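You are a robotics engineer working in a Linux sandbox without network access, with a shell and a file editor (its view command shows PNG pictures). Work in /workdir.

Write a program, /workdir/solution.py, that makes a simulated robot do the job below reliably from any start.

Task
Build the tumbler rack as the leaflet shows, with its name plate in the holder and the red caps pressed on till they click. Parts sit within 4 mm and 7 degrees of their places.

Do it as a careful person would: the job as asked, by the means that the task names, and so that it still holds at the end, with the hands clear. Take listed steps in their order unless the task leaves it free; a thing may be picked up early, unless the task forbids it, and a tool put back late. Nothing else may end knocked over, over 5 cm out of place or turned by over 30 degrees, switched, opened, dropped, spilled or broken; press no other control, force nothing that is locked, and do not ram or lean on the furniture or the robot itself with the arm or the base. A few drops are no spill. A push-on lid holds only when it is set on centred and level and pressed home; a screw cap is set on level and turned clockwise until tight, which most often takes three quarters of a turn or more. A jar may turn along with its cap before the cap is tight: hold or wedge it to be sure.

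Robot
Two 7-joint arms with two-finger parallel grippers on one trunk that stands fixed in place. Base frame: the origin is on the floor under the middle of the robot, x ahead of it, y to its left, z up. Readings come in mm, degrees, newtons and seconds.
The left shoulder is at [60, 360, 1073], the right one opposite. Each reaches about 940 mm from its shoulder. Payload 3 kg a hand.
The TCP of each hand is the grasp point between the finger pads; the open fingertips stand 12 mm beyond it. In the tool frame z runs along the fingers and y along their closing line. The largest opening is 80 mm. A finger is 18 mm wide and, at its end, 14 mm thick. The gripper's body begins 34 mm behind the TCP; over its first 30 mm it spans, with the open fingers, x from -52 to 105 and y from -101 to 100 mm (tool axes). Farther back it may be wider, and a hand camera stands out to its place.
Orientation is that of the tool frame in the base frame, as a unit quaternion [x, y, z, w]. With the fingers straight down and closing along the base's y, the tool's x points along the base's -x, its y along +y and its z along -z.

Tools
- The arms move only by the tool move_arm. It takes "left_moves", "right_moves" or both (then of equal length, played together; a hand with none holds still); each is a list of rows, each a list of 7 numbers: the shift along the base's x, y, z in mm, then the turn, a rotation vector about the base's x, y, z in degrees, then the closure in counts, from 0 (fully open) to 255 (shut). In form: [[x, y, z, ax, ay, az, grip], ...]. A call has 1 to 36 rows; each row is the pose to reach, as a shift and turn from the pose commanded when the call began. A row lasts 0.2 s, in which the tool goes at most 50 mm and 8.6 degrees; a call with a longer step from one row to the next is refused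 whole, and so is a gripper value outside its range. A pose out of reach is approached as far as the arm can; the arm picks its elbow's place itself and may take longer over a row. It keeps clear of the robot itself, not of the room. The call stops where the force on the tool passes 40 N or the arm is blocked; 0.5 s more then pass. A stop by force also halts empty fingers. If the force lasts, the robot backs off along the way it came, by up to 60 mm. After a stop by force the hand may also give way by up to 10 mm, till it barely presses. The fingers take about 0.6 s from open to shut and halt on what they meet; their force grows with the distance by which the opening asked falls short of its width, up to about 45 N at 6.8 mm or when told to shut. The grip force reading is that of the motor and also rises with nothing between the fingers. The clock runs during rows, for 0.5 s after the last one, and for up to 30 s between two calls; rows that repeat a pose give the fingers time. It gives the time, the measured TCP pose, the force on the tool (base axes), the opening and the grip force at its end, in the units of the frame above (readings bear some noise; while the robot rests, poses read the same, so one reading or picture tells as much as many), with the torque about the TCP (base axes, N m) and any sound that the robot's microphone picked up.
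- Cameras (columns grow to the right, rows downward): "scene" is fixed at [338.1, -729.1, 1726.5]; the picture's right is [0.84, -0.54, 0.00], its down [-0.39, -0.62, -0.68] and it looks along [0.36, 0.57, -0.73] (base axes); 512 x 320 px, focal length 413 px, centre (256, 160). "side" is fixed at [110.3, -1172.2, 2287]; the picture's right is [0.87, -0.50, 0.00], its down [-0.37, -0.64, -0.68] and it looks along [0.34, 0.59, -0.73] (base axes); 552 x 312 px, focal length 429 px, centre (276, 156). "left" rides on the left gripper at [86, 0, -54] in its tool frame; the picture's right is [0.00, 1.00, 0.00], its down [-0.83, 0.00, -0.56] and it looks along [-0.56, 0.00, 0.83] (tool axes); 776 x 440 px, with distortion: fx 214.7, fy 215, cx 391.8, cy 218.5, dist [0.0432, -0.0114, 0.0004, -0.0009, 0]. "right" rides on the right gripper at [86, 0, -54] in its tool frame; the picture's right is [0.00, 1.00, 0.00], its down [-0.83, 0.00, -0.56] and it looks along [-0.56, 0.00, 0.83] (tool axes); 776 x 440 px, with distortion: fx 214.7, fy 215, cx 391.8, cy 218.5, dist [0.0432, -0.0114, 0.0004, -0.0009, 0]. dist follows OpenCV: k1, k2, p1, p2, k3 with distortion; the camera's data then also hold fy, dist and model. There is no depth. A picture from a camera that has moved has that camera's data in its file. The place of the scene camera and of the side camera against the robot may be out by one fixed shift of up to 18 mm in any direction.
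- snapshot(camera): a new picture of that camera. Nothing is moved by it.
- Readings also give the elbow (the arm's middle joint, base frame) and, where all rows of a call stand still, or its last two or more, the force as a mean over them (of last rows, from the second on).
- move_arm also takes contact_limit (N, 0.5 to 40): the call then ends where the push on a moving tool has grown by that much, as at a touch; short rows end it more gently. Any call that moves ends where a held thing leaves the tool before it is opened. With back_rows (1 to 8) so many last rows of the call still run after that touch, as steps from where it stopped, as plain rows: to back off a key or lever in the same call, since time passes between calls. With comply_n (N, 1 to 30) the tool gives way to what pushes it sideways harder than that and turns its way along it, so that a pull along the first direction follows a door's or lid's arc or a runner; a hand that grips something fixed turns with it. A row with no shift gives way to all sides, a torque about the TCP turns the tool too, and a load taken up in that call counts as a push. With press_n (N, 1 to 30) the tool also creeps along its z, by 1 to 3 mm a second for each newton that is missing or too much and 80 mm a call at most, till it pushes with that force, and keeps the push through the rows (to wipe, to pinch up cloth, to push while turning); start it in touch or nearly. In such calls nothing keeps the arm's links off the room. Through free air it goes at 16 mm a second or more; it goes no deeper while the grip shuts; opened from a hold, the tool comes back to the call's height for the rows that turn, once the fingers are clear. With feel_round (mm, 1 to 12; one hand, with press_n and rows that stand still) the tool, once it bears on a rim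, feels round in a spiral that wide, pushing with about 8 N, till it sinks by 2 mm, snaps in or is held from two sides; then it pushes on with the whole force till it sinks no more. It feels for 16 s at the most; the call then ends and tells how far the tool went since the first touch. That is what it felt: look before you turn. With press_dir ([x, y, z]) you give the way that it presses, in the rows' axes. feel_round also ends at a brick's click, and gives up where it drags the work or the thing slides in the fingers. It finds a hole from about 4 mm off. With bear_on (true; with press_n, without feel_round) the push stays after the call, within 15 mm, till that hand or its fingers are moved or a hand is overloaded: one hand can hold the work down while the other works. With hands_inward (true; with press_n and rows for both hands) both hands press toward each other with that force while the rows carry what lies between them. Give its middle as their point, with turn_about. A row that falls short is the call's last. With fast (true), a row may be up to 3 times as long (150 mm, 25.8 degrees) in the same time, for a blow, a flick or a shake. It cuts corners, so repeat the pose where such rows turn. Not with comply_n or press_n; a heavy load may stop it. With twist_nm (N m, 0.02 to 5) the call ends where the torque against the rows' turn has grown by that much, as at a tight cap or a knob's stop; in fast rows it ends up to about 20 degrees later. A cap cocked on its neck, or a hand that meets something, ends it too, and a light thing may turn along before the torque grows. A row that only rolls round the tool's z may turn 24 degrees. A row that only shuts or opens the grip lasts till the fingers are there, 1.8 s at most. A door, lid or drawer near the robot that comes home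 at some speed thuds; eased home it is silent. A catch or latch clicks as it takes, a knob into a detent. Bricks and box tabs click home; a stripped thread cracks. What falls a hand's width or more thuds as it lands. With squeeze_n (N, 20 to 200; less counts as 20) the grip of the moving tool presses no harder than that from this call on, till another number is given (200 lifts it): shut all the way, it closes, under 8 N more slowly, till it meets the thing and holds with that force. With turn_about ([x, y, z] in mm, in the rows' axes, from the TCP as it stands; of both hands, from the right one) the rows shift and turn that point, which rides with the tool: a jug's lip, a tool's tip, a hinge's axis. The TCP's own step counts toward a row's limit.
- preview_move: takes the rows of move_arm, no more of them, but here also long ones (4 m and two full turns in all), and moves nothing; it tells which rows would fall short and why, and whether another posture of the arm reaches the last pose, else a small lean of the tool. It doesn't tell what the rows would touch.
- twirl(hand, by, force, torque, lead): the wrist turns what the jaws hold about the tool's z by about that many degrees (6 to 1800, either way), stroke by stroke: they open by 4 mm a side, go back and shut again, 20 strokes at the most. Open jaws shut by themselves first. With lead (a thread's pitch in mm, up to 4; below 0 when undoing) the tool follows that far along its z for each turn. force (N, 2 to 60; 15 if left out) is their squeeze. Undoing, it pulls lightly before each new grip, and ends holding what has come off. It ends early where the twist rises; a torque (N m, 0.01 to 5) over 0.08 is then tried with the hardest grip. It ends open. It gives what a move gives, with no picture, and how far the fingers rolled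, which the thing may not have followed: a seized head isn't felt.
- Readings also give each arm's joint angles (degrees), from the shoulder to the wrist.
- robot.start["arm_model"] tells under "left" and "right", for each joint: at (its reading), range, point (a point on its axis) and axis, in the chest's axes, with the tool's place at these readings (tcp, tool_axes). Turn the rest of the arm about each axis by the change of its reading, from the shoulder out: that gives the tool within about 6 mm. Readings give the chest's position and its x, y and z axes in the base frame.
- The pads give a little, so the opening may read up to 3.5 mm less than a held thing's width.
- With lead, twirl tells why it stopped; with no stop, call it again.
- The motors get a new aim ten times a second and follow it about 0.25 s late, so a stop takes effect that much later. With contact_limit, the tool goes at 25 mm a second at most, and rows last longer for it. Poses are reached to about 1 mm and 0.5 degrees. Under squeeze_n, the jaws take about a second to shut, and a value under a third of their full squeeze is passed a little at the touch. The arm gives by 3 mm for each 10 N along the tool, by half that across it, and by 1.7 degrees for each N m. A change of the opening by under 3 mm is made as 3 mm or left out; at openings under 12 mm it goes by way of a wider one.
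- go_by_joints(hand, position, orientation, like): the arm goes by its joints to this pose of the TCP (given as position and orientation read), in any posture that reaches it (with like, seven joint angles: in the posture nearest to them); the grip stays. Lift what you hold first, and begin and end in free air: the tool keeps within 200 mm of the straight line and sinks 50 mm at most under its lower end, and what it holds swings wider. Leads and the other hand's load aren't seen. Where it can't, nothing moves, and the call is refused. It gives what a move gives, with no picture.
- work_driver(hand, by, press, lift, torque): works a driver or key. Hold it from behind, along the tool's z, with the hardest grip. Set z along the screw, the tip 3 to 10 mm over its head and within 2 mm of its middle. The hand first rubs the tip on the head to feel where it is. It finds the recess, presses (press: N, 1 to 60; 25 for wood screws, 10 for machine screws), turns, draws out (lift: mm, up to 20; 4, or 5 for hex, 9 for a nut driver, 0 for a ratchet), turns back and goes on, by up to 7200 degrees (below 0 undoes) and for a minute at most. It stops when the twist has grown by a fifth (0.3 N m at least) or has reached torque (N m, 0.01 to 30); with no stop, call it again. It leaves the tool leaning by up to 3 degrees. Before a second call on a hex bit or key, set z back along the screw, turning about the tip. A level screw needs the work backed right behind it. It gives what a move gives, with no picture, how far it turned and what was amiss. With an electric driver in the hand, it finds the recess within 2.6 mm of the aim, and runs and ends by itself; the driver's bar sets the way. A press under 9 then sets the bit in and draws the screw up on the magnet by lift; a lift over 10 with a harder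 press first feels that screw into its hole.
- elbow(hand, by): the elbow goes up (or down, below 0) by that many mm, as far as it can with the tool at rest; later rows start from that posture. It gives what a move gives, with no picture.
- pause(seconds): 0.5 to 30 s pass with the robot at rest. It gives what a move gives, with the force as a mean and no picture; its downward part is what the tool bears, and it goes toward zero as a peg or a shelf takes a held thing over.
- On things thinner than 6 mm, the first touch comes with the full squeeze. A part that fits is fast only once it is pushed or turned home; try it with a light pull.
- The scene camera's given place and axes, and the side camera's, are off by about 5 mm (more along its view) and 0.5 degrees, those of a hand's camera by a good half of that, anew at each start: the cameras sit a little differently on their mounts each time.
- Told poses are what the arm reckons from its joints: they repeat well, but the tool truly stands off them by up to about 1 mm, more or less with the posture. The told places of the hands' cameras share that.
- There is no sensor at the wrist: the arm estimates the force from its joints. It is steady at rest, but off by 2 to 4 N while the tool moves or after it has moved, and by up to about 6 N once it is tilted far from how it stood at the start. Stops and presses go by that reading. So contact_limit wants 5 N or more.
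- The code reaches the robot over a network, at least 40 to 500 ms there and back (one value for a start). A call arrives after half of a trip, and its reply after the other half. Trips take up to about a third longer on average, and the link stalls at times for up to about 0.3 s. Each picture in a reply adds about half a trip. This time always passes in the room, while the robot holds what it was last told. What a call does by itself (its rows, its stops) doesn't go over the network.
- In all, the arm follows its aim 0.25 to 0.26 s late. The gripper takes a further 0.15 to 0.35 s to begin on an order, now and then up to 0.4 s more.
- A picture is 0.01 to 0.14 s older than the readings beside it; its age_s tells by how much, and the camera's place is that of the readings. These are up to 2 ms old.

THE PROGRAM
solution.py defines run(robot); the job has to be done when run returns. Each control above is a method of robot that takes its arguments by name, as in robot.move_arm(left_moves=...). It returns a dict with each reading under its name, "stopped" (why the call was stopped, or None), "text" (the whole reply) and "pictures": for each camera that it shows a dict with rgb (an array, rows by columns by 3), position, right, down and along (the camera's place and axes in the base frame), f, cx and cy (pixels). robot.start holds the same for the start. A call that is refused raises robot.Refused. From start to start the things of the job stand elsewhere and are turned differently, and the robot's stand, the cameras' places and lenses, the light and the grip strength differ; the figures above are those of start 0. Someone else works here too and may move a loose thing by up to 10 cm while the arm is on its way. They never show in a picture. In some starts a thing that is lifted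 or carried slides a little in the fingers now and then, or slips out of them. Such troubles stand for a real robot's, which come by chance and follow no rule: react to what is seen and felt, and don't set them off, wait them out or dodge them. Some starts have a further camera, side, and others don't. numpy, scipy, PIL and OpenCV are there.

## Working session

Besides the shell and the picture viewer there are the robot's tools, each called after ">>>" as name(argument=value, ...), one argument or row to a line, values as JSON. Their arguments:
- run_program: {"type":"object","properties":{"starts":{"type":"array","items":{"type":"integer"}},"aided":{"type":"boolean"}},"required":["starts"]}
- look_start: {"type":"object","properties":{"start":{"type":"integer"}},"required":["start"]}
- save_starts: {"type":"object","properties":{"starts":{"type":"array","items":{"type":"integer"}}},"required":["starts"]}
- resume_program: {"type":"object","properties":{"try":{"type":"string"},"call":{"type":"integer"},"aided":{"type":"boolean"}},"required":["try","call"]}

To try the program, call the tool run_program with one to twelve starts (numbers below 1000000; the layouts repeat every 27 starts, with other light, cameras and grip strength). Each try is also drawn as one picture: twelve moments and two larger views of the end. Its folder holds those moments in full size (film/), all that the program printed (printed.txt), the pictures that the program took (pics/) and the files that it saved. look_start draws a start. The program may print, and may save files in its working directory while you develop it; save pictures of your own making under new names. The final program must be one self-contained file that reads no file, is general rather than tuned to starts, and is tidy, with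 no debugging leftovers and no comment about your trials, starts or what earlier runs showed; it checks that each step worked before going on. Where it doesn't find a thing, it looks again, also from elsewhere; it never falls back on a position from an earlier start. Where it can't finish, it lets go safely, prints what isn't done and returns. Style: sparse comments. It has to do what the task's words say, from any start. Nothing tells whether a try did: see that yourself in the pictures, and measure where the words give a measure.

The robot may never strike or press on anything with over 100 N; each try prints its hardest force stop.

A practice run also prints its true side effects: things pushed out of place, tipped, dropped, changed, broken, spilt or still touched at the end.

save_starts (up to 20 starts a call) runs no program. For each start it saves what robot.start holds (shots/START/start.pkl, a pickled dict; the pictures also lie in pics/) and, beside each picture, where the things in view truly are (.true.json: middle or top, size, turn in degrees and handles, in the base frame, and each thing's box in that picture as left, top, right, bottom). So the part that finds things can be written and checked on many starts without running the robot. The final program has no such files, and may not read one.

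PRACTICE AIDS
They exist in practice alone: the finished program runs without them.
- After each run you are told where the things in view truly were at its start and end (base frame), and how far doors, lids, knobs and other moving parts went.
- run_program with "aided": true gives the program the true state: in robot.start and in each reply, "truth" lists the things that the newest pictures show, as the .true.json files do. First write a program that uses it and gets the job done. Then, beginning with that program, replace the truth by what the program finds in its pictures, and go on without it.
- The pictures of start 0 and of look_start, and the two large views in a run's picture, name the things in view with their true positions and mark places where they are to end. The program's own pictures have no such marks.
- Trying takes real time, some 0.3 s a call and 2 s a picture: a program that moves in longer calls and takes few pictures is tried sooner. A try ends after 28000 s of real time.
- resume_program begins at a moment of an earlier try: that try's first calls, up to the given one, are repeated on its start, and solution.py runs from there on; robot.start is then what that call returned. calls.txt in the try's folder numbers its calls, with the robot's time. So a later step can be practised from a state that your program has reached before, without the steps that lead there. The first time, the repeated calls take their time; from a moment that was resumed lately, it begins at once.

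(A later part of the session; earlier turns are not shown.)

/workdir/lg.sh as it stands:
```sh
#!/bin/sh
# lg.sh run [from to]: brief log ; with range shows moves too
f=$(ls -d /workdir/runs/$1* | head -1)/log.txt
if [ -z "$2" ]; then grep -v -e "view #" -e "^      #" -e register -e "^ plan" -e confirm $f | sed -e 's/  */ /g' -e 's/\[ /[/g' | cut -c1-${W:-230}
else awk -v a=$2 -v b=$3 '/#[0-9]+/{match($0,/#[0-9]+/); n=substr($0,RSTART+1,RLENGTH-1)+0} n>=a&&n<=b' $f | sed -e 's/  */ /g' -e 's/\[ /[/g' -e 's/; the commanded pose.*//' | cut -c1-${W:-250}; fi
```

```bash
cd /workdir; W=170 ./lg.sh 032_start19 | grep -v -e " not " -e still -e "^ mat" -e seated -e "^ found" -e "ink" | awk '/PLAN rack wall/{f=1} f' | head -50; grep -n "passed its limit" runs/032_start19/log.txt runs/032_start17/log.txt | sed -e 's/  */ /g' | cut -c1-200
```

```text
PLAN rack wall left 207.63 from [767.7 450.6 748.2] yaw -0.5 tilt 0.1 to [816.3 49.2 764. ] yaw -86.7 tilt 0.0 seat grasp [-60. 0. 69.] (np.float64(6.0), 16) [-0. -0. 0. 
 unwound right [-4.6, -6.2, -3.8, 135.4, 0.1, 51.0, -8.9]
 held 0.78 [75.8 87.7] 299 [0.2 0.1 -0.3 -0.1 0. -0.3] [0.3 0.3 0.3 0.2 0.1 0.2] [0. 0. 0.1 -0. -0. -0.1]
 lowered [-0.2 -0.2 0.3 0. 0.2 0.4]
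 inspect rack wall 0.91 128 1.00 [-0.3 -0.6 0.1 0.2 -0.3 0.1]
MARK 182 700 s real
PLAN rack wall left 204.01 from [767.5 419.8 748.2] yaw -0.5 tilt 0.1 to [705.7 -74.4 764. ] yaw 3.4 tilt 0.0 seat grasp [0. 0. 69.] (np.float64(6.0), 16) [0. -0. 0. -0.]
 held 0.81 [78.3 90.7] 257 [-0.1 0. 0.1 -0.4 -0. -0.2] [0.3 0.3 0.3 0.4 0.1 0.1] [0. 0. -0. -0. -0. 0.]
 lowered [0.4 -0.2 0.4 -0.1 0.1 -0.1]
 inspect rack wall 0.85 124 1.00 [0.5 -0.4 0.1 0.1 0.2 -0.1]
MARK 204 785 s real
PLAN rack wall left 203.69 from [768. 481.4 748.2] yaw -0.5 tilt 0.3 to [692.1 160.5 764. ] yaw 3.5 tilt 0.0 seat grasp [0. 0. 69.] (np.float64(6.0), 16) [-0. -0. 0. -0.]
DROP ('rack wall', 2) 8 [767.8 481.9 848.1] yaw -35.7 tilt 0.5
SETBACK the rack wall slipped out 
MARK 214 816 s real
PLAN rack wall left 200.93 from [768.2 512.9 748.1] yaw -0.4 tilt 0.1 to [691.9 160.5 764. ] yaw 3.6 tilt 0.0 seat grasp [0. 0. 69.] (np.float64(6.0), 16) [0. 0. -0. -0.]
 held 0.82 [78.4 93.5] 265 [0.3 0.2 0.4 -0.9 0.2 -0.1] [0.3 0.3 0.3 0.2 0.1 0.1] [0.1 -0. 0.1 -0.1 -0. -0.1]
 lowered [0.4 -0.5 0. 0.1 -0. -0. ]
 inspect rack wall 0.83 124 1.00 [0.2 -1.4 0.2 0. -0. 0.1]
MARK 241 925 s real
PLAN rack wall left 200.00 from [777.4 408.6 777.9] yaw 6.3 tilt 90.4 to [777.4 468.6 777.9] yaw 6.3 tilt 90.4 SHOVE grasp [0. -15.3 39.4] (0, 0) [-0. -0. 0. -75.] [-0. -
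MARK 248 985 s real
PLAN rack wall left 200.00 from [780.8 441.4 777.2] yaw 6.3 tilt 89.7 to [765.3 499.4 777.2] yaw 6.3 tilt 89.7 SHOVE grasp [0. -15.3 39.6] (0, 0) [-0. -0. 0. -75.] [-0. -
MARK 260 1082 s real
PLAN rack wall left 200.00 from [779.1 444.8 777.6] yaw -173.3 tilt 90.0 to [763.6 502.8 777.6] yaw -173.3 tilt 90.0 SHOVE grasp [-0. 15.3 39.5] (0, 0) [-0. 0. 0. -90.] [
MARK 272 1202 s real
PLAN rack wall left 200.00 from [765.9 494.5 777.7] yaw -173.2 tilt 89.6 to [665.9 494.5 777.7] yaw -173.2 tilt 89.6 SHOVE grasp [0. 15.3 39.6] (0, 0) [-0. -0. 0. -75.] [
MARK 284 1313 s real
PLAN rack wall left 200.00 from [671.7 494.8 777.1] yaw 9.3 tilt 89.3 to [585.1 544.8 777.1] yaw 9.3 tilt 89.3 SHOVE grasp [0. -15.3 39.7] (0, 0) [-0. -0. 0. -75.] [-0. -
MARK 296 1454 s real
PLAN rack wall left 207.09 from [586.3 653.5 750.6] yaw -81.3 tilt 89.9 to [581.6 35.5 764. ] yaw 93.6 tilt 0.0 seat grasp [-60. 0. 71.] (np.float64(6.0), 16) [-18. -88. 
 preview 15 left hand would fall short: row 12, 13, 14, 15 (row 12: joint 5, 6 at its end (1 is at the shoulder); short by 80.0 mm and 22.0 degrees; another posture of th
PLAN rack wall left 208.04 from [586.3 653.5 750.6] yaw -81.3 tilt 89.9 to [581.6 35.5 764. ] yaw -86.4 tilt 0.0 seat grasp [-60. 0. 71.] (np.float64(6.0), 16) [-18. -88.
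SETBACK the rack wall is no longer where it was 
MARK 308 1495 s real
PLAN rack wall left 200.00 from [588.1 543.3 775.6] yaw 9.5 tilt 89.4 to [788.1 543.3 775.6] yaw 9.5 tilt 89.4 SHOVE grasp [0. -15.3 39.7] (0, 0) [-0. -0. 0. -75.] [-0. -
MARK 320 1611 s real
PLAN rack wall left 209.44 from [605. 644. 750.8] yaw -82.3 tilt 90.0 to [580.2 34.9 764. ] yaw -86.5 tilt 0.0 seat grasp [-57.8 0. 76. ] (np.float64(6.0), 16) [-34. -83.
 preview 7 left hand would fall short: row 5, 6, 7 (row 5: joint 1, 5 at its end (1 is at the shoulder); short by 28.0 mm and 6.0 degrees; another posture of the arm reac
PLAN rack wall left 209.62 from [605. 644. 750.8] yaw -82.3 tilt 90.0 to [580.2 34.9 764. ] yaw 93.5 tilt 0.0 seat grasp [-80.9 0. 76. ] (np.float64(6.0), 16) [-34. -83. 
 preview 7 left hand would fall short: row 5, 6, 7 (row 5: joint 1, 5 at its end (1 is at the shoulder); short by 40.0 mm and 9.0 degrees; another posture of the arm reac
PLAN rack wall left 221.95 from [605. 644. 750.8] yaw -82.3 tilt 90.0 to [694.1 46.2 913.3] yaw -115.8 tilt 21.8 HANDOVER grasp [-80.9 0. 76. ] (np.float64(6.0), 16) [-63
 preview 6 left hand would fall short: row 4, 5, 6 (row 4: joint 1, 2 at its end (1 is at the shoulder); short by 74.0 mm and 14.0 degrees; another posture of the arm rea
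PLAN rack wall left 222.22 from [605. 644. 750.8] yaw -82.3 tilt 90.0 to [693.1 45.9 912.9] yaw -116.4 tilt 20.2 HANDOVER grasp [-57.8 0. 76. ] (np.float64(6.0), 16) [-63
 preview 6 left hand would fall short: row 4, 5, 6 (row 4: joint 1, 2, 5 at its end (1 is at the shoulder); short by 56.0 mm and 11.0 degrees; another posture of the arm 
PLAN rack wall left 200.00 from [605. 644. 750.8] yaw -82.3 tilt 90.0 to [638.8 653.1 750.8] yaw -82.3 tilt 90.0 SHOVE grasp [54.5 15.3 39.5] (0, 0) [-0. -0. 0. -90.] [-0
SETBACK an arm was stopped 
MARK 339 1814 s real
PLAN rack wall left 200.00 from [605. 644. 750.8] yaw -82.3 tilt 90.0 to [638.8 653.1 750.8] yaw -82.3 tilt 90.0 SHOVE grasp [54.5 15.3 39.5] (0, 0) [-0. -0. 0. -90.] [-0
SETBACK an arm was stopped 
runs/032_start19/log.txt:384: #259 t467 l 9 [760.4 540.9 793.2] [ -0. -0. -75.] err [ 8.8 -35.2 -0.2 0. 0. -0.1] F [0.3 1.7 2.8] M [0.09, -0.21, -0.04] gap 9.80 q [-27 54 20 80 -22 49 -76] {'press_n':
runs/032_start19/log.txt:477: #319 t680 l 29 [783.9 582.3 792.1] [ -0. -0. -75.] err [-148.8 -0.4 -0.2 -0. 0.2 -0.3] F [1.1 0.3 0.8] M [0.04, -0.01, -0.07] gap 6.70 q [-154 -53 130 107 56 48 -130] {'p
runs/032_start19/log.txt:514: #337 t756 l 14 [573.1 584.7 776.1] [ -0. -0. -90.] err [ 0.6 0.3 16.1 0.1 0.1 -0.2] F [ 0.9 1.1 -0.5] M gap 7.70 q [-150 -49 127 119 59 44 -151] stopped in row 14 (left h
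runs/032_start19/log.txt:520: #342 t790 l 4 [573.1 584.7 776.1] [ -0. -0. -90.] err [ 1.2 0.8 15.8 0.1 0.2 -0.3] F [-1.4 0.9 4.7] M gap 0.00 q [-149 -49 127 119 59 45 -152] stopped in row 4 (left hand
runs/032_start19/log.txt:526: #347 t825 l 4 [573.1 584.7 776.1] [ -0. -0. -90.] err [ 1.7 0.4 15.8 0.1 0.1 0.2] F [ 0.9 -0.6 2.4] M gap 0.20 q [-149 -49 126 119 60 45 -151] stopped in row 4 (left hand
runs/032_start19/log.txt:532: #352 t860 l 4 [573.1 584.7 776.1] [ -0. -0. -90.] err [ 1.1 0.1 16. 0.2 0. 0.2] F [-0.5 0.8 4.1] M gap 10.10 q [-149 -49 126 119 60 45 -151] stopped in row 4 (left hand):
runs/032_start17/log.txt:56: #24 t63 l 1 [643.5 17.2 772. ] [ 0. -0. 1.] err [-0.4 0.1 5.6 -0. 0.2 -0.1] F [0.1 0. 0.2] M [-0.08, -0.07, 0.06] gap 68.00 q [29 46 1 95 -1 39 32] {'contact_limit': 6} st
```

View /workdir/runs/032_start19/film.png

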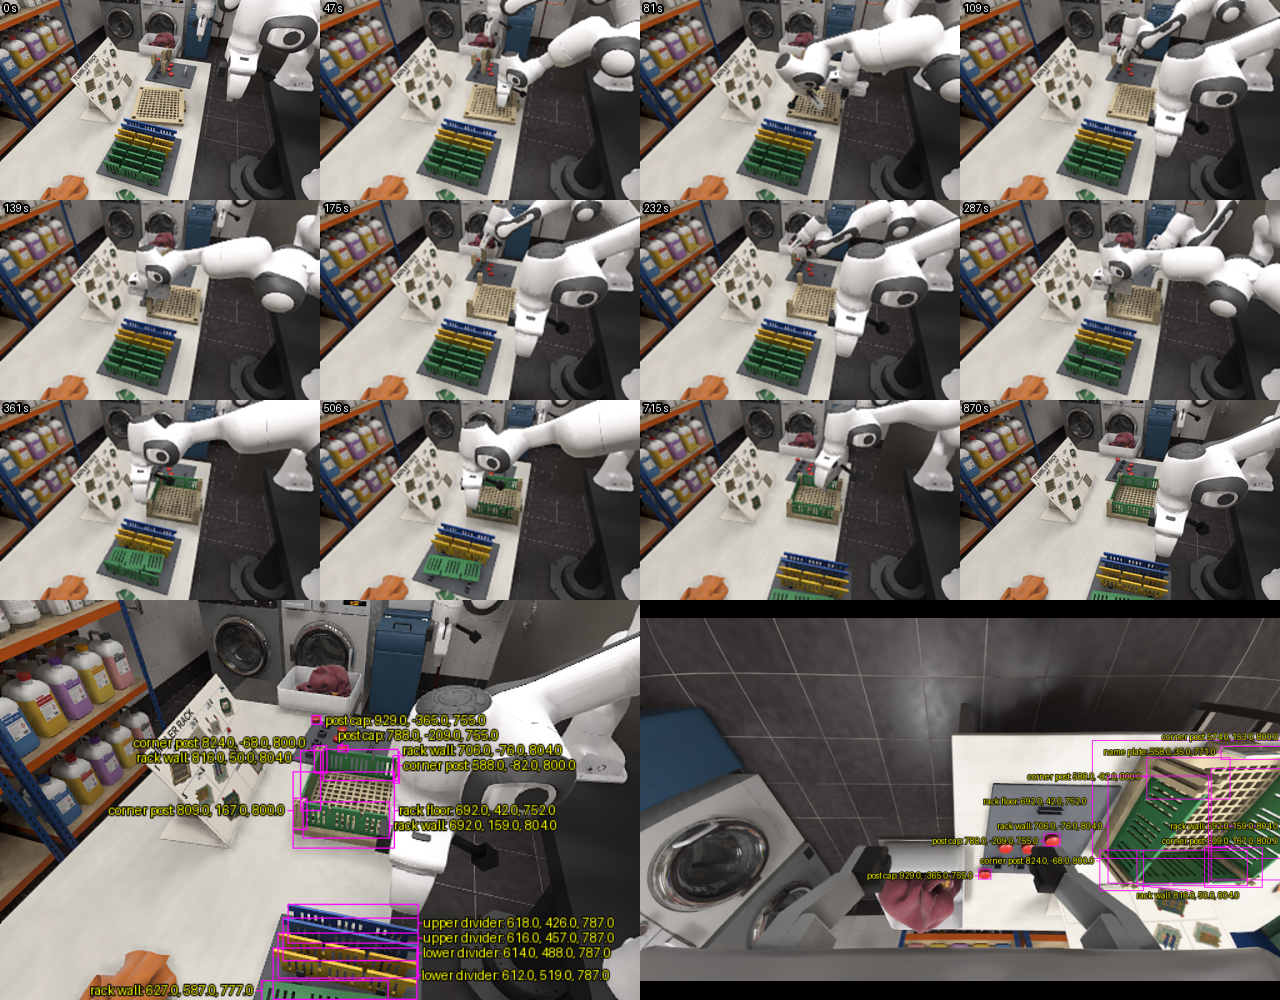

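```bash
cd /workdir; grep -e "mat left" -e "^mat" -e SHOVE -e press_n -e "found rack wall" -e SETBACK runs/032_start19/log.txt | sed -e 's/  */ /g' -e 's/ gap.*//' -e 's/ grasp.*//' | awk '/slipped/{f=1} f||/^mat/||/stopped/' | cut -c1-150 | head -32; grep -B6 -m1 "SETBACK an arm" runs/032_start19/log.txt | sed -e 's/  */ /g' | cut -c1-330; grep -h SHOVE runs/0{24,25,26,28,29,32}*/log.txt | grep -v "^ plan" | awk '{print $2,$3}' | sort | uniq -c
```

```text
mat [767.1 403.1 740. ] yaw -0.5 tilt 0.0 0.60
mat [ 787.1 -240.3 740. ] yaw -1.2 tilt 0.0 0.79
SETBACK an arm was stopped 
SETBACK the rack wall slipped out 
 mat left 0.85 344 0.86 [-0.2 -0.2 0. 0. -0. 0. ]
 found rack wall [777.4 408.6 777.9] yaw 6.3 tilt 90.4 0.90 582 0.98 0 []
PLAN rack wall left 200.00 from [777.4 408.6 777.9] yaw 6.3 tilt 90.4 to [777.4 468.6 777.9] yaw 6.3 tilt 90.4 SHOVE
 #247 t421 l 9 [773. 510.2 793.1] [ -0. -0. -75.] err [ 0.3 -1.1 -0.2 -0.1 -0.1 -0. ] F [ 0.4 -3.7 8. ] M [-0.11, -0.06, -0.15]
 mat left 0.50 465 0.89 [ 1.4 26.2 0. -0. -0. -0.1]
 found rack wall [780.8 441.4 777.2] yaw 6.3 tilt 89.7 0.89 631 0.98 0 []
PLAN rack wall left 200.00 from [780.8 441.4 777.2] yaw 6.3 tilt 89.7 to [765.3 499.4 777.2] yaw 6.3 tilt 89.7 SHOVE
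 #259 t467 l 9 [760.4 540.9 793.2] [ -0. -0. -75.] err [ 8.8 -35.2 -0.2 0. 0. -0.1] F [0.3 1.7 2.8] M [0.09, -0.21, -0.04]
 mat left 0.51 506 0.87 [ 0.1 3.9 0. 0. -0. 0.1]
 found rack wall [779.1 444.8 777.6] yaw -173.3 tilt 90.0 0.86 607 0.98 0 []
PLAN rack wall left 200.00 from [779.1 444.8 777.6] yaw -173.3 tilt 90.0 to [763.6 502.8 777.6] yaw -173.3 tilt 90.0 SHOVE
 #271 t514 l 9 [758.4 544.3 792.7] [ -0. 0. -90.] err [ 0.5 -2.6 0.3 -0.2 -0.1 -0.2] F [ 1.7 -3.6 7.7] M [0.05, -0.2, -0.1]
 mat left 0.11 447 0.70 [-12.5 49.2 -0. -0. 0. 0.4]
 found rack wall [765.9 494.5 777.7] yaw -173.2 tilt 89.6 0.89 617 0.95 0 []
PLAN rack wall left 200.00 from [765.9 494.5 777.7] yaw -173.2 tilt 89.6 to [665.9 494.5 777.7] yaw -173.2 tilt 89.6 SHOVE
 #283 t563 l 15 [658.8 533.7 792.9] [ -0. -0. -75.] err [ 2.3 0.1 -0.1 0.2 -0.1 0.1] F [4.9 0.2 4.2] M [0.13, 0.15, -0.03]
 mat left 0.18 501 0.72 [-64.6 2.4 0. -0. -0. 3.3]
 found rack wall [671.7 494.8 777.1] yaw 9.3 tilt 89.3 0.89 531 0.94 0 []
PLAN rack wall left 200.00 from [671.7 494.8 777.1] yaw 9.3 tilt 89.3 to [585.1 544.8 777.1] yaw 9.3 tilt 89.3 SHOVE
 #295 t611 l 15 [576.7 584.9 793. ] [ -0. -0. -75.] err [ 2. -1.6 -0.4 0. -0.2 -0.2] F [ 4.3 -2. 7.1] M [0.22, 0.0, -0.04]
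 mat left 0.11 383 0.76 [-82. 48.8 -0. 0. 0. 0.7]
 found rack wall [586.3 653.5 750.6] yaw -81.3 tilt 89.9 0.51 62 0.91 0 []
SETBACK the rack wall is no longer where it was 
 mat left 0.84 338 0.84 [-0.9 -1. -0.1 -0. 0. 0. ]
 found rack wall [588.1 543.3 775.6] yaw 9.5 tilt 89.4 0.79 331 0.96 0 []
PLAN rack wall left 200.00 from [588.1 543.3 775.6] yaw 9.5 tilt 89.4 to [788.1 543.3 775.6] yaw 9.5 tilt 89.4 SHOVE
 #319 t680 l 29 [783.9 582.3 792.1] [ -0. -0. -75.] err [-148.8 -0.4 -0.2 -0. 0.2 -0.3] F [1.1 0.3 0.8] M [0.04, -0.01, -0.07]
 mat left 0.84 291 0.84 [ 1. -0.3 -0.1 -0. 0. -0.2]
 #107 t177 r 2 [ 875.7 -334.9 832.4] [ -0. -20. -1.] err [-0.3 0.7 -0.7 0.1 0.1 -0.1] F [-1.7 1.9 1.7] M [-0.08, 0.07, -0.06] gap 49.90 q [ 12 59 -15 70 19 33 -6] {'contact_limit': 8} 
 #108 t179 r 1 [ 875.6 -334.7 832.2] [ -0. -20. -1.] err [ 0.2 0.1 -0. -0.1 -0.5 -0.1] F [-2. 1.5 1.4] M gap 27.80 q [ 13 59 -15 71 19 32 -6] 
 #109 t180 r 3 [ 875.7 -334.7 860.2] [ -0. -20. -1.] err [ 0.3 -0.1 -0.9 -0.1 -0.2 -0.1] F [-2.1 0.9 -1.2] M gap 27.80 q [ 13 56 -15 72 18 34 -6] 
 plan corner post right 0.60 from [ 875.8 -335. 777.5] yaw -91.1 tilt 0.2 to [573.3 154.1 746. ] yaw -86.5 tilt 0.0 seat grasp [-0. 0.1 81.8] (28, 80.0) [ -1. -20. 0. -1.] [ 1. -20. 0. 3.] 55.52 126.12
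 #111 t186 r 26 [573.4 154.1 867.8] [ 1. -20. 3.] err [-0.3 0.1 -0.1 -0. -0.2 -0.1] F [-0.9 0.1 -0.5] M gap 27.40 q [ 72 44 -29 97 9 29 43] 
 #112 t188 r 1 [573.4 154.1 857.8] [ 1. -20. 3.] err [ 0.7 1. 5.9 -0. -0.2 -0.1] F [-2.2 -0.3 0.1] M [0.21, -0.1, 0.09] gap 27.40 q [ 72 44 -29 96 9 29 43] {'contact_limit': 9} stopped in row 1 (right hand): the force on the tool changed by as much as was asked; the commanded pose now lies on the row's line, as far along as the 
SETBACK an arm was stopped 
      3 corner post
      3 lower divider
      4 post cap
     25 rack wall
```

```bash
cd /workdir; for r in runs/0{26,28,29,32}*; do awk -v r=${r#runs/} '/^DROP|slipped out/{if($0~/^DROP/){d=$0} else if($0~/wall|divider/){print r, (d?d:"REAL"); n=0; on=1; d=""} else {on=0; d=""}} on&&/^PLAN/&&($0!~/tilt 0\.[0-9] to/){print "      ",$0} on&&/no way/{print "       NOWAY"; on=0}' $r/log.txt; done | sed -e 's/  */ /g' -e 's/\[ /[/g' -e 's/ to \[[^]]*\] yaw [-0-9.]* tilt [-0-9.]*//' -e 's/ grasp.*//' -e 's/\.[0-9]*//g' -e 's/PLAN [a-z]* [a-z]* //' -e 's/DROP //' -e 's/ from//' | awk '/^0/{printf "\n%s ->",$0; k=0; next} k++<4{printf "%s;",$0}' | cut -c1-300
```

```text
026_start0 6 17 [805 163 843] yaw -68 tilt 1 -> left 0 [847 143 744] yaw 176 tilt 72 SHOVE; left 0 [839 142 744] yaw -4 tilt 82 SHOVE; left 0 [817 142 744] yaw 176 tilt 83 SHOVE; left 0 [796 143 744] yaw -2 tilt 83 SHOVE;
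026_start0 0 24 [729 120 850] yaw -94 tilt 0 ->
026_start0 0 18 [728 256 849] yaw -9 tilt 0 -> NOWAY;
026_start0 0 20 [700 46 849] yaw -84 tilt 0 ->
026_start0 0 11 [698 111 850] yaw -35 tilt 0 ->
026_start0 0 9 [669 87 849] yaw 105 tilt 0 ->
026_start0 0 12 [765 125 850] yaw 162 tilt 0 ->
026_start0 0 9 [734 254 850] yaw 124 tilt 0 -> left 16 [744 251 748] yaw 176 tilt 7 seat;
026_start0 0 17 [930 59 850] yaw -179 tilt 0 -> left 6 [848 60 761] yaw -177 tilt 11 seat;
026_start13 2 15 [779 201 844] yaw -58 tilt 1 -> left 24 [772 265 830] yaw -48 tilt 90 HANDOVER; left 24 [773 265 830] yaw -49 tilt 90 HANDOVER; left 0 [715 218 753] yaw 179 tilt 96 SHOVE; left 11 [613 219 752] yaw 177 tilt 96 seat;
026_start13 0 67 [813 -4 850] yaw 111 tilt 0 ->
026_start13 0 12 [750 195 850] yaw -38 tilt 0 -> left 0 [737 139 744] yaw -2 tilt 83 SHOVE; left 9 [585 138 744] yaw 179 tilt 84 seat;
026_start13 0 20 [799 1 850] yaw 138 tilt 0 ->
026_start13 0 9 [751 82 849] yaw 120 tilt 0 -> left 22 [749 80 767] yaw -60 tilt 90 HANDOVER;
026_start13 0 18 [793 1 866] yaw 89 tilt 0 ->
026_start13 0 10 [688 206 850] yaw -25 tilt 0 -> left 0 [670 219 753] yaw 179 tilt 96 SHOVE; left 9 [609 219 753] yaw 178 tilt 95 seat;
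026_start13 0 23 [727 -89 850 ] yaw 97 tilt 0 ->
026_start13 0 17 [674 -117 865] yaw 179 tilt 0 ->
026_start3 3 14 [756 140 843] yaw -64 tilt 0 -> left 20 [751 175 810] yaw 138 tilt 102 HANDOVER;
026_start3 0 17 [766 -1 864] yaw -90 tilt 0 ->
026_start3 0 12 [734 92 850] yaw -82 tilt 0 ->
026_start3 0 15 [755 297 849] yaw -31 tilt 0 -> left 0 [725 216 750] yaw -1 tilt 95 SHOVE; left 21 [660 213 751] yaw 179 tilt 96 HANDOVER;
026_start3 0 20 [687 3 863] yaw -90 tilt 0 ->
026_start3 0 7 [689 -3 865] yaw -89 tilt 0 ->
026_start3 0 22 [722 90 849] yaw -52 tilt 0 -> NOWAY;
026_start7 7 18 [796 145 843] yaw -72 tilt 2 -> left 22 [778 186 811] yaw -62 tilt 98 HANDOVER;
026_start7 0 17 [695 173 850] yaw -3 tilt 0 ->
026_start7 0 10 [732 109 849] yaw 145 tilt 0 ->
026_start7 0 23 [653 107 850] yaw 9 tilt 0 ->
026_start7 0 18 [814 -7 866] yaw -92 tilt 0 ->
026_start7 0 21 [697 128 850] yaw 178 tilt 0 ->
026_start7 0 20 [813 -6 865] yaw -92 tilt 0 ->
026_start7 0 10 [700 200 849] yaw -47 tilt 0 -> left 21 [668 158 744] yaw -6 tilt 83 HANDOVER;
026_start7 0 18 [740 40 850 ] yaw -18 tilt 0 ->
026_start7 0 10 [718 223 849] yaw -33 tilt 0 -> left 0 [698 154 744] yaw -180 tilt 84 SHOVE;
028_start14 ('lower divider', 1) 2 16 [719 250 859] yaw -62 tilt 0 -> left 20 [723 258 830] yaw 121 tilt 86 HANDOVER; left 20 [722 258 830] yaw 121 tilt 86 HANDOVER; NOWAY;
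028_start16 ('lower divider', 1) 7 14 [693 76 860] yaw -76 tilt 0 -> left 20 [713 103 846] yaw -67 tilt 90 HANDOVER; left 20 [713 103 846] yaw -67 tilt 90 HANDOVER; left 20 [712 99 845] yaw -67 tilt 89 HANDOVER; right 10 [733 113 846] yaw 107 tilt 90 seat;
028_start16 REAL -> left 0 [716 4 805] yaw -104 tilt 86 SHOVE; left 20 [697 -4 803] yaw 79 tilt 86 HANDOVER; right 20 [697 -4 803] yaw 79 tilt 86 HANDOVER;
028_start18 ('rack wall', 4) 5 14 [784 109 869] yaw -71 tilt 0 -> left 20 [746 147 811] yaw 102 tilt 96 HANDOVER;
028_start18 ('rack wall', 1) 1 20 [751 344 845] yaw -49 tilt 0 -> left 200 [764 367 764] yaw 142 tilt 12 seat;
028_start18 ('lower divider', 2) 8 11 [779 289 844] yaw -40 tilt 0 -> left 220 [683 353 772] yaw 173 tilt 90 HANDOVER;
028_start18 REAL -> left 220 [685 356 773] yaw 172 tilt 90 HANDOVER;
028_start2 ('rack wall', 4) 2 20 [694 324 844] yaw -58 tilt 0 ->
028_start2 REAL -> left 221 [719 351 832] yaw 119 tilt 91 HANDOVER; left 209 [794 356 770] yaw 174 tilt 27 seat; left 220 [694 312 829] yaw 131 tilt 89 HANDOVER;
028_start2 ('rack wall', 1) 12 16 [580 5 874] yaw 91 tilt 0 -> NOWAY;
028_start8 ('rack wall', 3) 9 23 [659 97 869] yaw -16 tilt 0 -> left 20 [681 158 767] yaw -45 tilt 90 HANDOVER; left 21 [681 158 767] yaw -45 tilt 90 HANDOVER; right 0 [679 174 758] yaw -27 tilt 80 SHOVE; left 21 [660 186 755] yaw 158 tilt 79 HANDOVER;
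029_start1 ('rack wall', 4) 3 [811 194 859] yaw -55 tilt 1 -> left 0 [835 140 744] yaw 0 tilt 83 SHOVE; left 0 [683 140 744] yaw 0 tilt 83 SHOVE; right 27 [621 138 744] yaw 0 tilt 83 HANDOVER;
029_start1 REAL ->
029_start1 REAL ->
029_start1 ('rack wall', 1) 2 [775 444 784] yaw -14 tilt 0 -> left 220 [783 467 778] yaw 150 tilt 90 HANDOVER;
029_start1 ('lower divider', 1) 2 [763 298 810] yaw -15 tilt 0 ->
029_start10 ('rack wall', 3) 0 [774 408 776] yaw -2 tilt 0 ->
029_start10 ('rack wall', 2) 1 [748 270 845 ] yaw -25 tilt 0 -> NOWAY;
029_start12 ('lower divider', 2) 0 [768 351 844] yaw -35 tilt 0 ->
029_start12 ('upper divider', 1) 7 [713 222 849 ] yaw 0 tilt 0 ->
029_start15 ('rack wall', 2) 9 [706 156 868] yaw -2 tilt 0 ->
029_start15 REAL -> left 19 [754 151 845] yaw -38 tilt 88 HANDOVER;
029_start15 ('upper divider', 2) 1 [766 266 840] yaw -4 tilt 0 -> left 219 [784 263 777] yaw -172 tilt 90 HANDOVER;
029_start3 ('rack wall', 4) 0 [753 354 845] yaw -35 tilt 0 -> left 221 [761 357 830] yaw -30 tilt 89 HANDOVER; NOWAY;
029_start5 ('rack wall', 4) 0 [780 339 776] yaw 1 tilt 0 -> left 205 [782 341 748] yaw 1 tilt 1 seat;
029_start5 ('lower divider', 2) 9 [747 21 864] yaw -83 tilt 0 -> right 1 [751 48 798] yaw -80 tilt 18 seat;
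029_start5 ('lower divider', 1) 3 [752 184 868] yaw -47 tilt 0 -> left 221 [677 316 771] yaw -175 tilt 89 HANDOVER;
029_start5 ('upper divider', 2) 4 [752 115 868 ] yaw -19 tilt 0 -> NOWAY;
032_start0 ('rack wall', 3) 7 [730 129 868] yaw -13 tilt 0 -> left 2 [777 165 741] yaw -175 tilt 19 seat;
032_start0 ('lower divider', 2) 9 [782 323 844] yaw -38 tilt 1 -> left 220 [571 381 749] yaw 17 tilt 86 HANDOVER;
032_start0 ('upper divider', 2) 7 [743 61 859] yaw -6 tilt 0 -> left 20 [758 101 845] yaw 173 tilt 89 HANDOVER; right 207 [769 -424 745] yaw 1 tilt 14 seat;
032_start17 ('rack wall', 4) 1 [786 266 845] yaw -46 tilt 1 -> left 0 [782 292 830 ] yaw 134 tilt 90 SHOVE; left 23 [739 243 830 ] yaw 107 tilt 90 HANDOVER;
032_start17 ('lower divider', 1) 0 [774 326 844] yaw -33 tilt 0 -> left 201 [773 333 763] yaw 151 tilt 8 seat;
032_start17 ('upper divider', 1) 13 [654 31 865] yaw -79 tilt 0 -> left 20 [689 51 845] yaw 113 tilt 90 HANDOVER;
032_start19 ('rack wall', 2) 8 [767 481 848] yaw -35 tilt 0 -> left 200 [777 408 777] yaw 6 tilt 90 SHOVE; left 200 [780 441 777] yaw 6 tilt 89 SHOVE; left 200 [779 444 777] yaw -173 tilt 90 SHOVE; left 200 [765 494 777] yaw -173 tilt 89 SHOVE;
032_start22 ('lower divider', 1) 1 [774 242 840] yaw 3 tilt 0 ->
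032_start22 ('upper divider', 1) 0 [704 34 854] yaw -2 tilt 0 ->
032_start24 ('rack wall', 3) 5 [698 210 844] yaw -26 tilt 0 ->
032_start24 ('rack wall', 2) 6 [732 243 844] yaw -15 tilt 0 -> left 23 [748 282 830 ] yaw -19 tilt 90 HANDOVER; left 200 [685 229 753] yaw -4 tilt 96 SHOVE; left 221 [622 230 753] yaw -4 tilt 96 HANDOVER;
032_start24 ('rack wall', 1) 21 [687 6 912 ] yaw -88 tilt 14 -> right 0 [681 4 767] yaw -98 tilt 89 SHOVE; right 21 [659 3 767] yaw -98 tilt 89 HANDOVER;
032_start24 ('lower divider', 2) 1 [768 254 859] yaw -50 tilt 0 -> left 0 [776 290 828] yaw 133 tilt 89 SHOVE; NOWAY;
```

```bash
cd /workdir && ls && wc -l src/* && cat mk.sh && cat lb.sh && cat lg.sh && ls runs 2>/dev/null | tail -30
```

```text
__pycache__
cfg.json
dev
lb.sh
lg.sh
mk.sh
pics
resume
rs.sh
runs
shots
solution.py
src
start0
up.py
v
    29 src/00_head.py
    34 src/01_dev.py
   158 src/10_geom.py
   135 src/20_shapes.py
   162 src/30_view.py
   329 src/40_find.py
   177 src/50_arms.py
   330 src/60_scene.py
   357 src/70_plan.py
   478 src/80_build.py
  2189 total
#!/bin/sh
cd /workdir; cat src/[0-9]*.py $1 > solution.py; python3 -m py_compile solution.py
#!/bin/sh
W=320 ./lg.sh $1 | awk '/DROP/{f=1} f' | grep -v -e "^ mat" -e still -e unwound -e "slipped out" -e "^ seated" -e "^ inspect" -e "^ lowered" -e "^ held" | awk '!/^ not/ || $(NF-3)>0.42' | sed -e 's/np.float64//g' -e 's/ [0-9]* s real//' -e 's/ to \[[^]]*\] yaw [-0-9.]* tilt [-0-9.]* seat/ seat/' | awk '/^MARK/{m=$2; next} {print m, $0}' | cut -c1-${W2:-200}
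#!/bin/sh
# lg.sh run [from to]: brief log ; with range shows moves too
f=$(ls -d /workdir/runs/$1* | head -1)/log.txt
if [ -z "$2" ]; then grep -v -e "view #" -e "^      #" -e register -e "^ plan" -e confirm $f | sed -e 's/  */ /g' -e 's/\[ /[/g' | cut -c1-${W:-230}
else awk -v a=$2 -v b=$3 '/#[0-9]+/{match($0,/#[0-9]+/); n=substr($0,RSTART+1,RLENGTH-1)+0} n>=a&&n<=b' $f | sed -e 's/  */ /g' -e 's/\[ /[/g' -e 's/; the commanded pose.*//' | cut -c1-${W:-250}; fi
028_start4
028_start8
028_start9
029_start1
029_start10
029_start12
029_start15
029_start20
029_start3
029_start5
029_start7
030_start11
030_start15
030_start18
030_start3
030_start4
030_start66
030_start7
030_start73
031_start15
031_start66
031_start7
032_start0
032_start13
032_start17
032_start19
032_start21
032_start22
032_start24
032_start6
```

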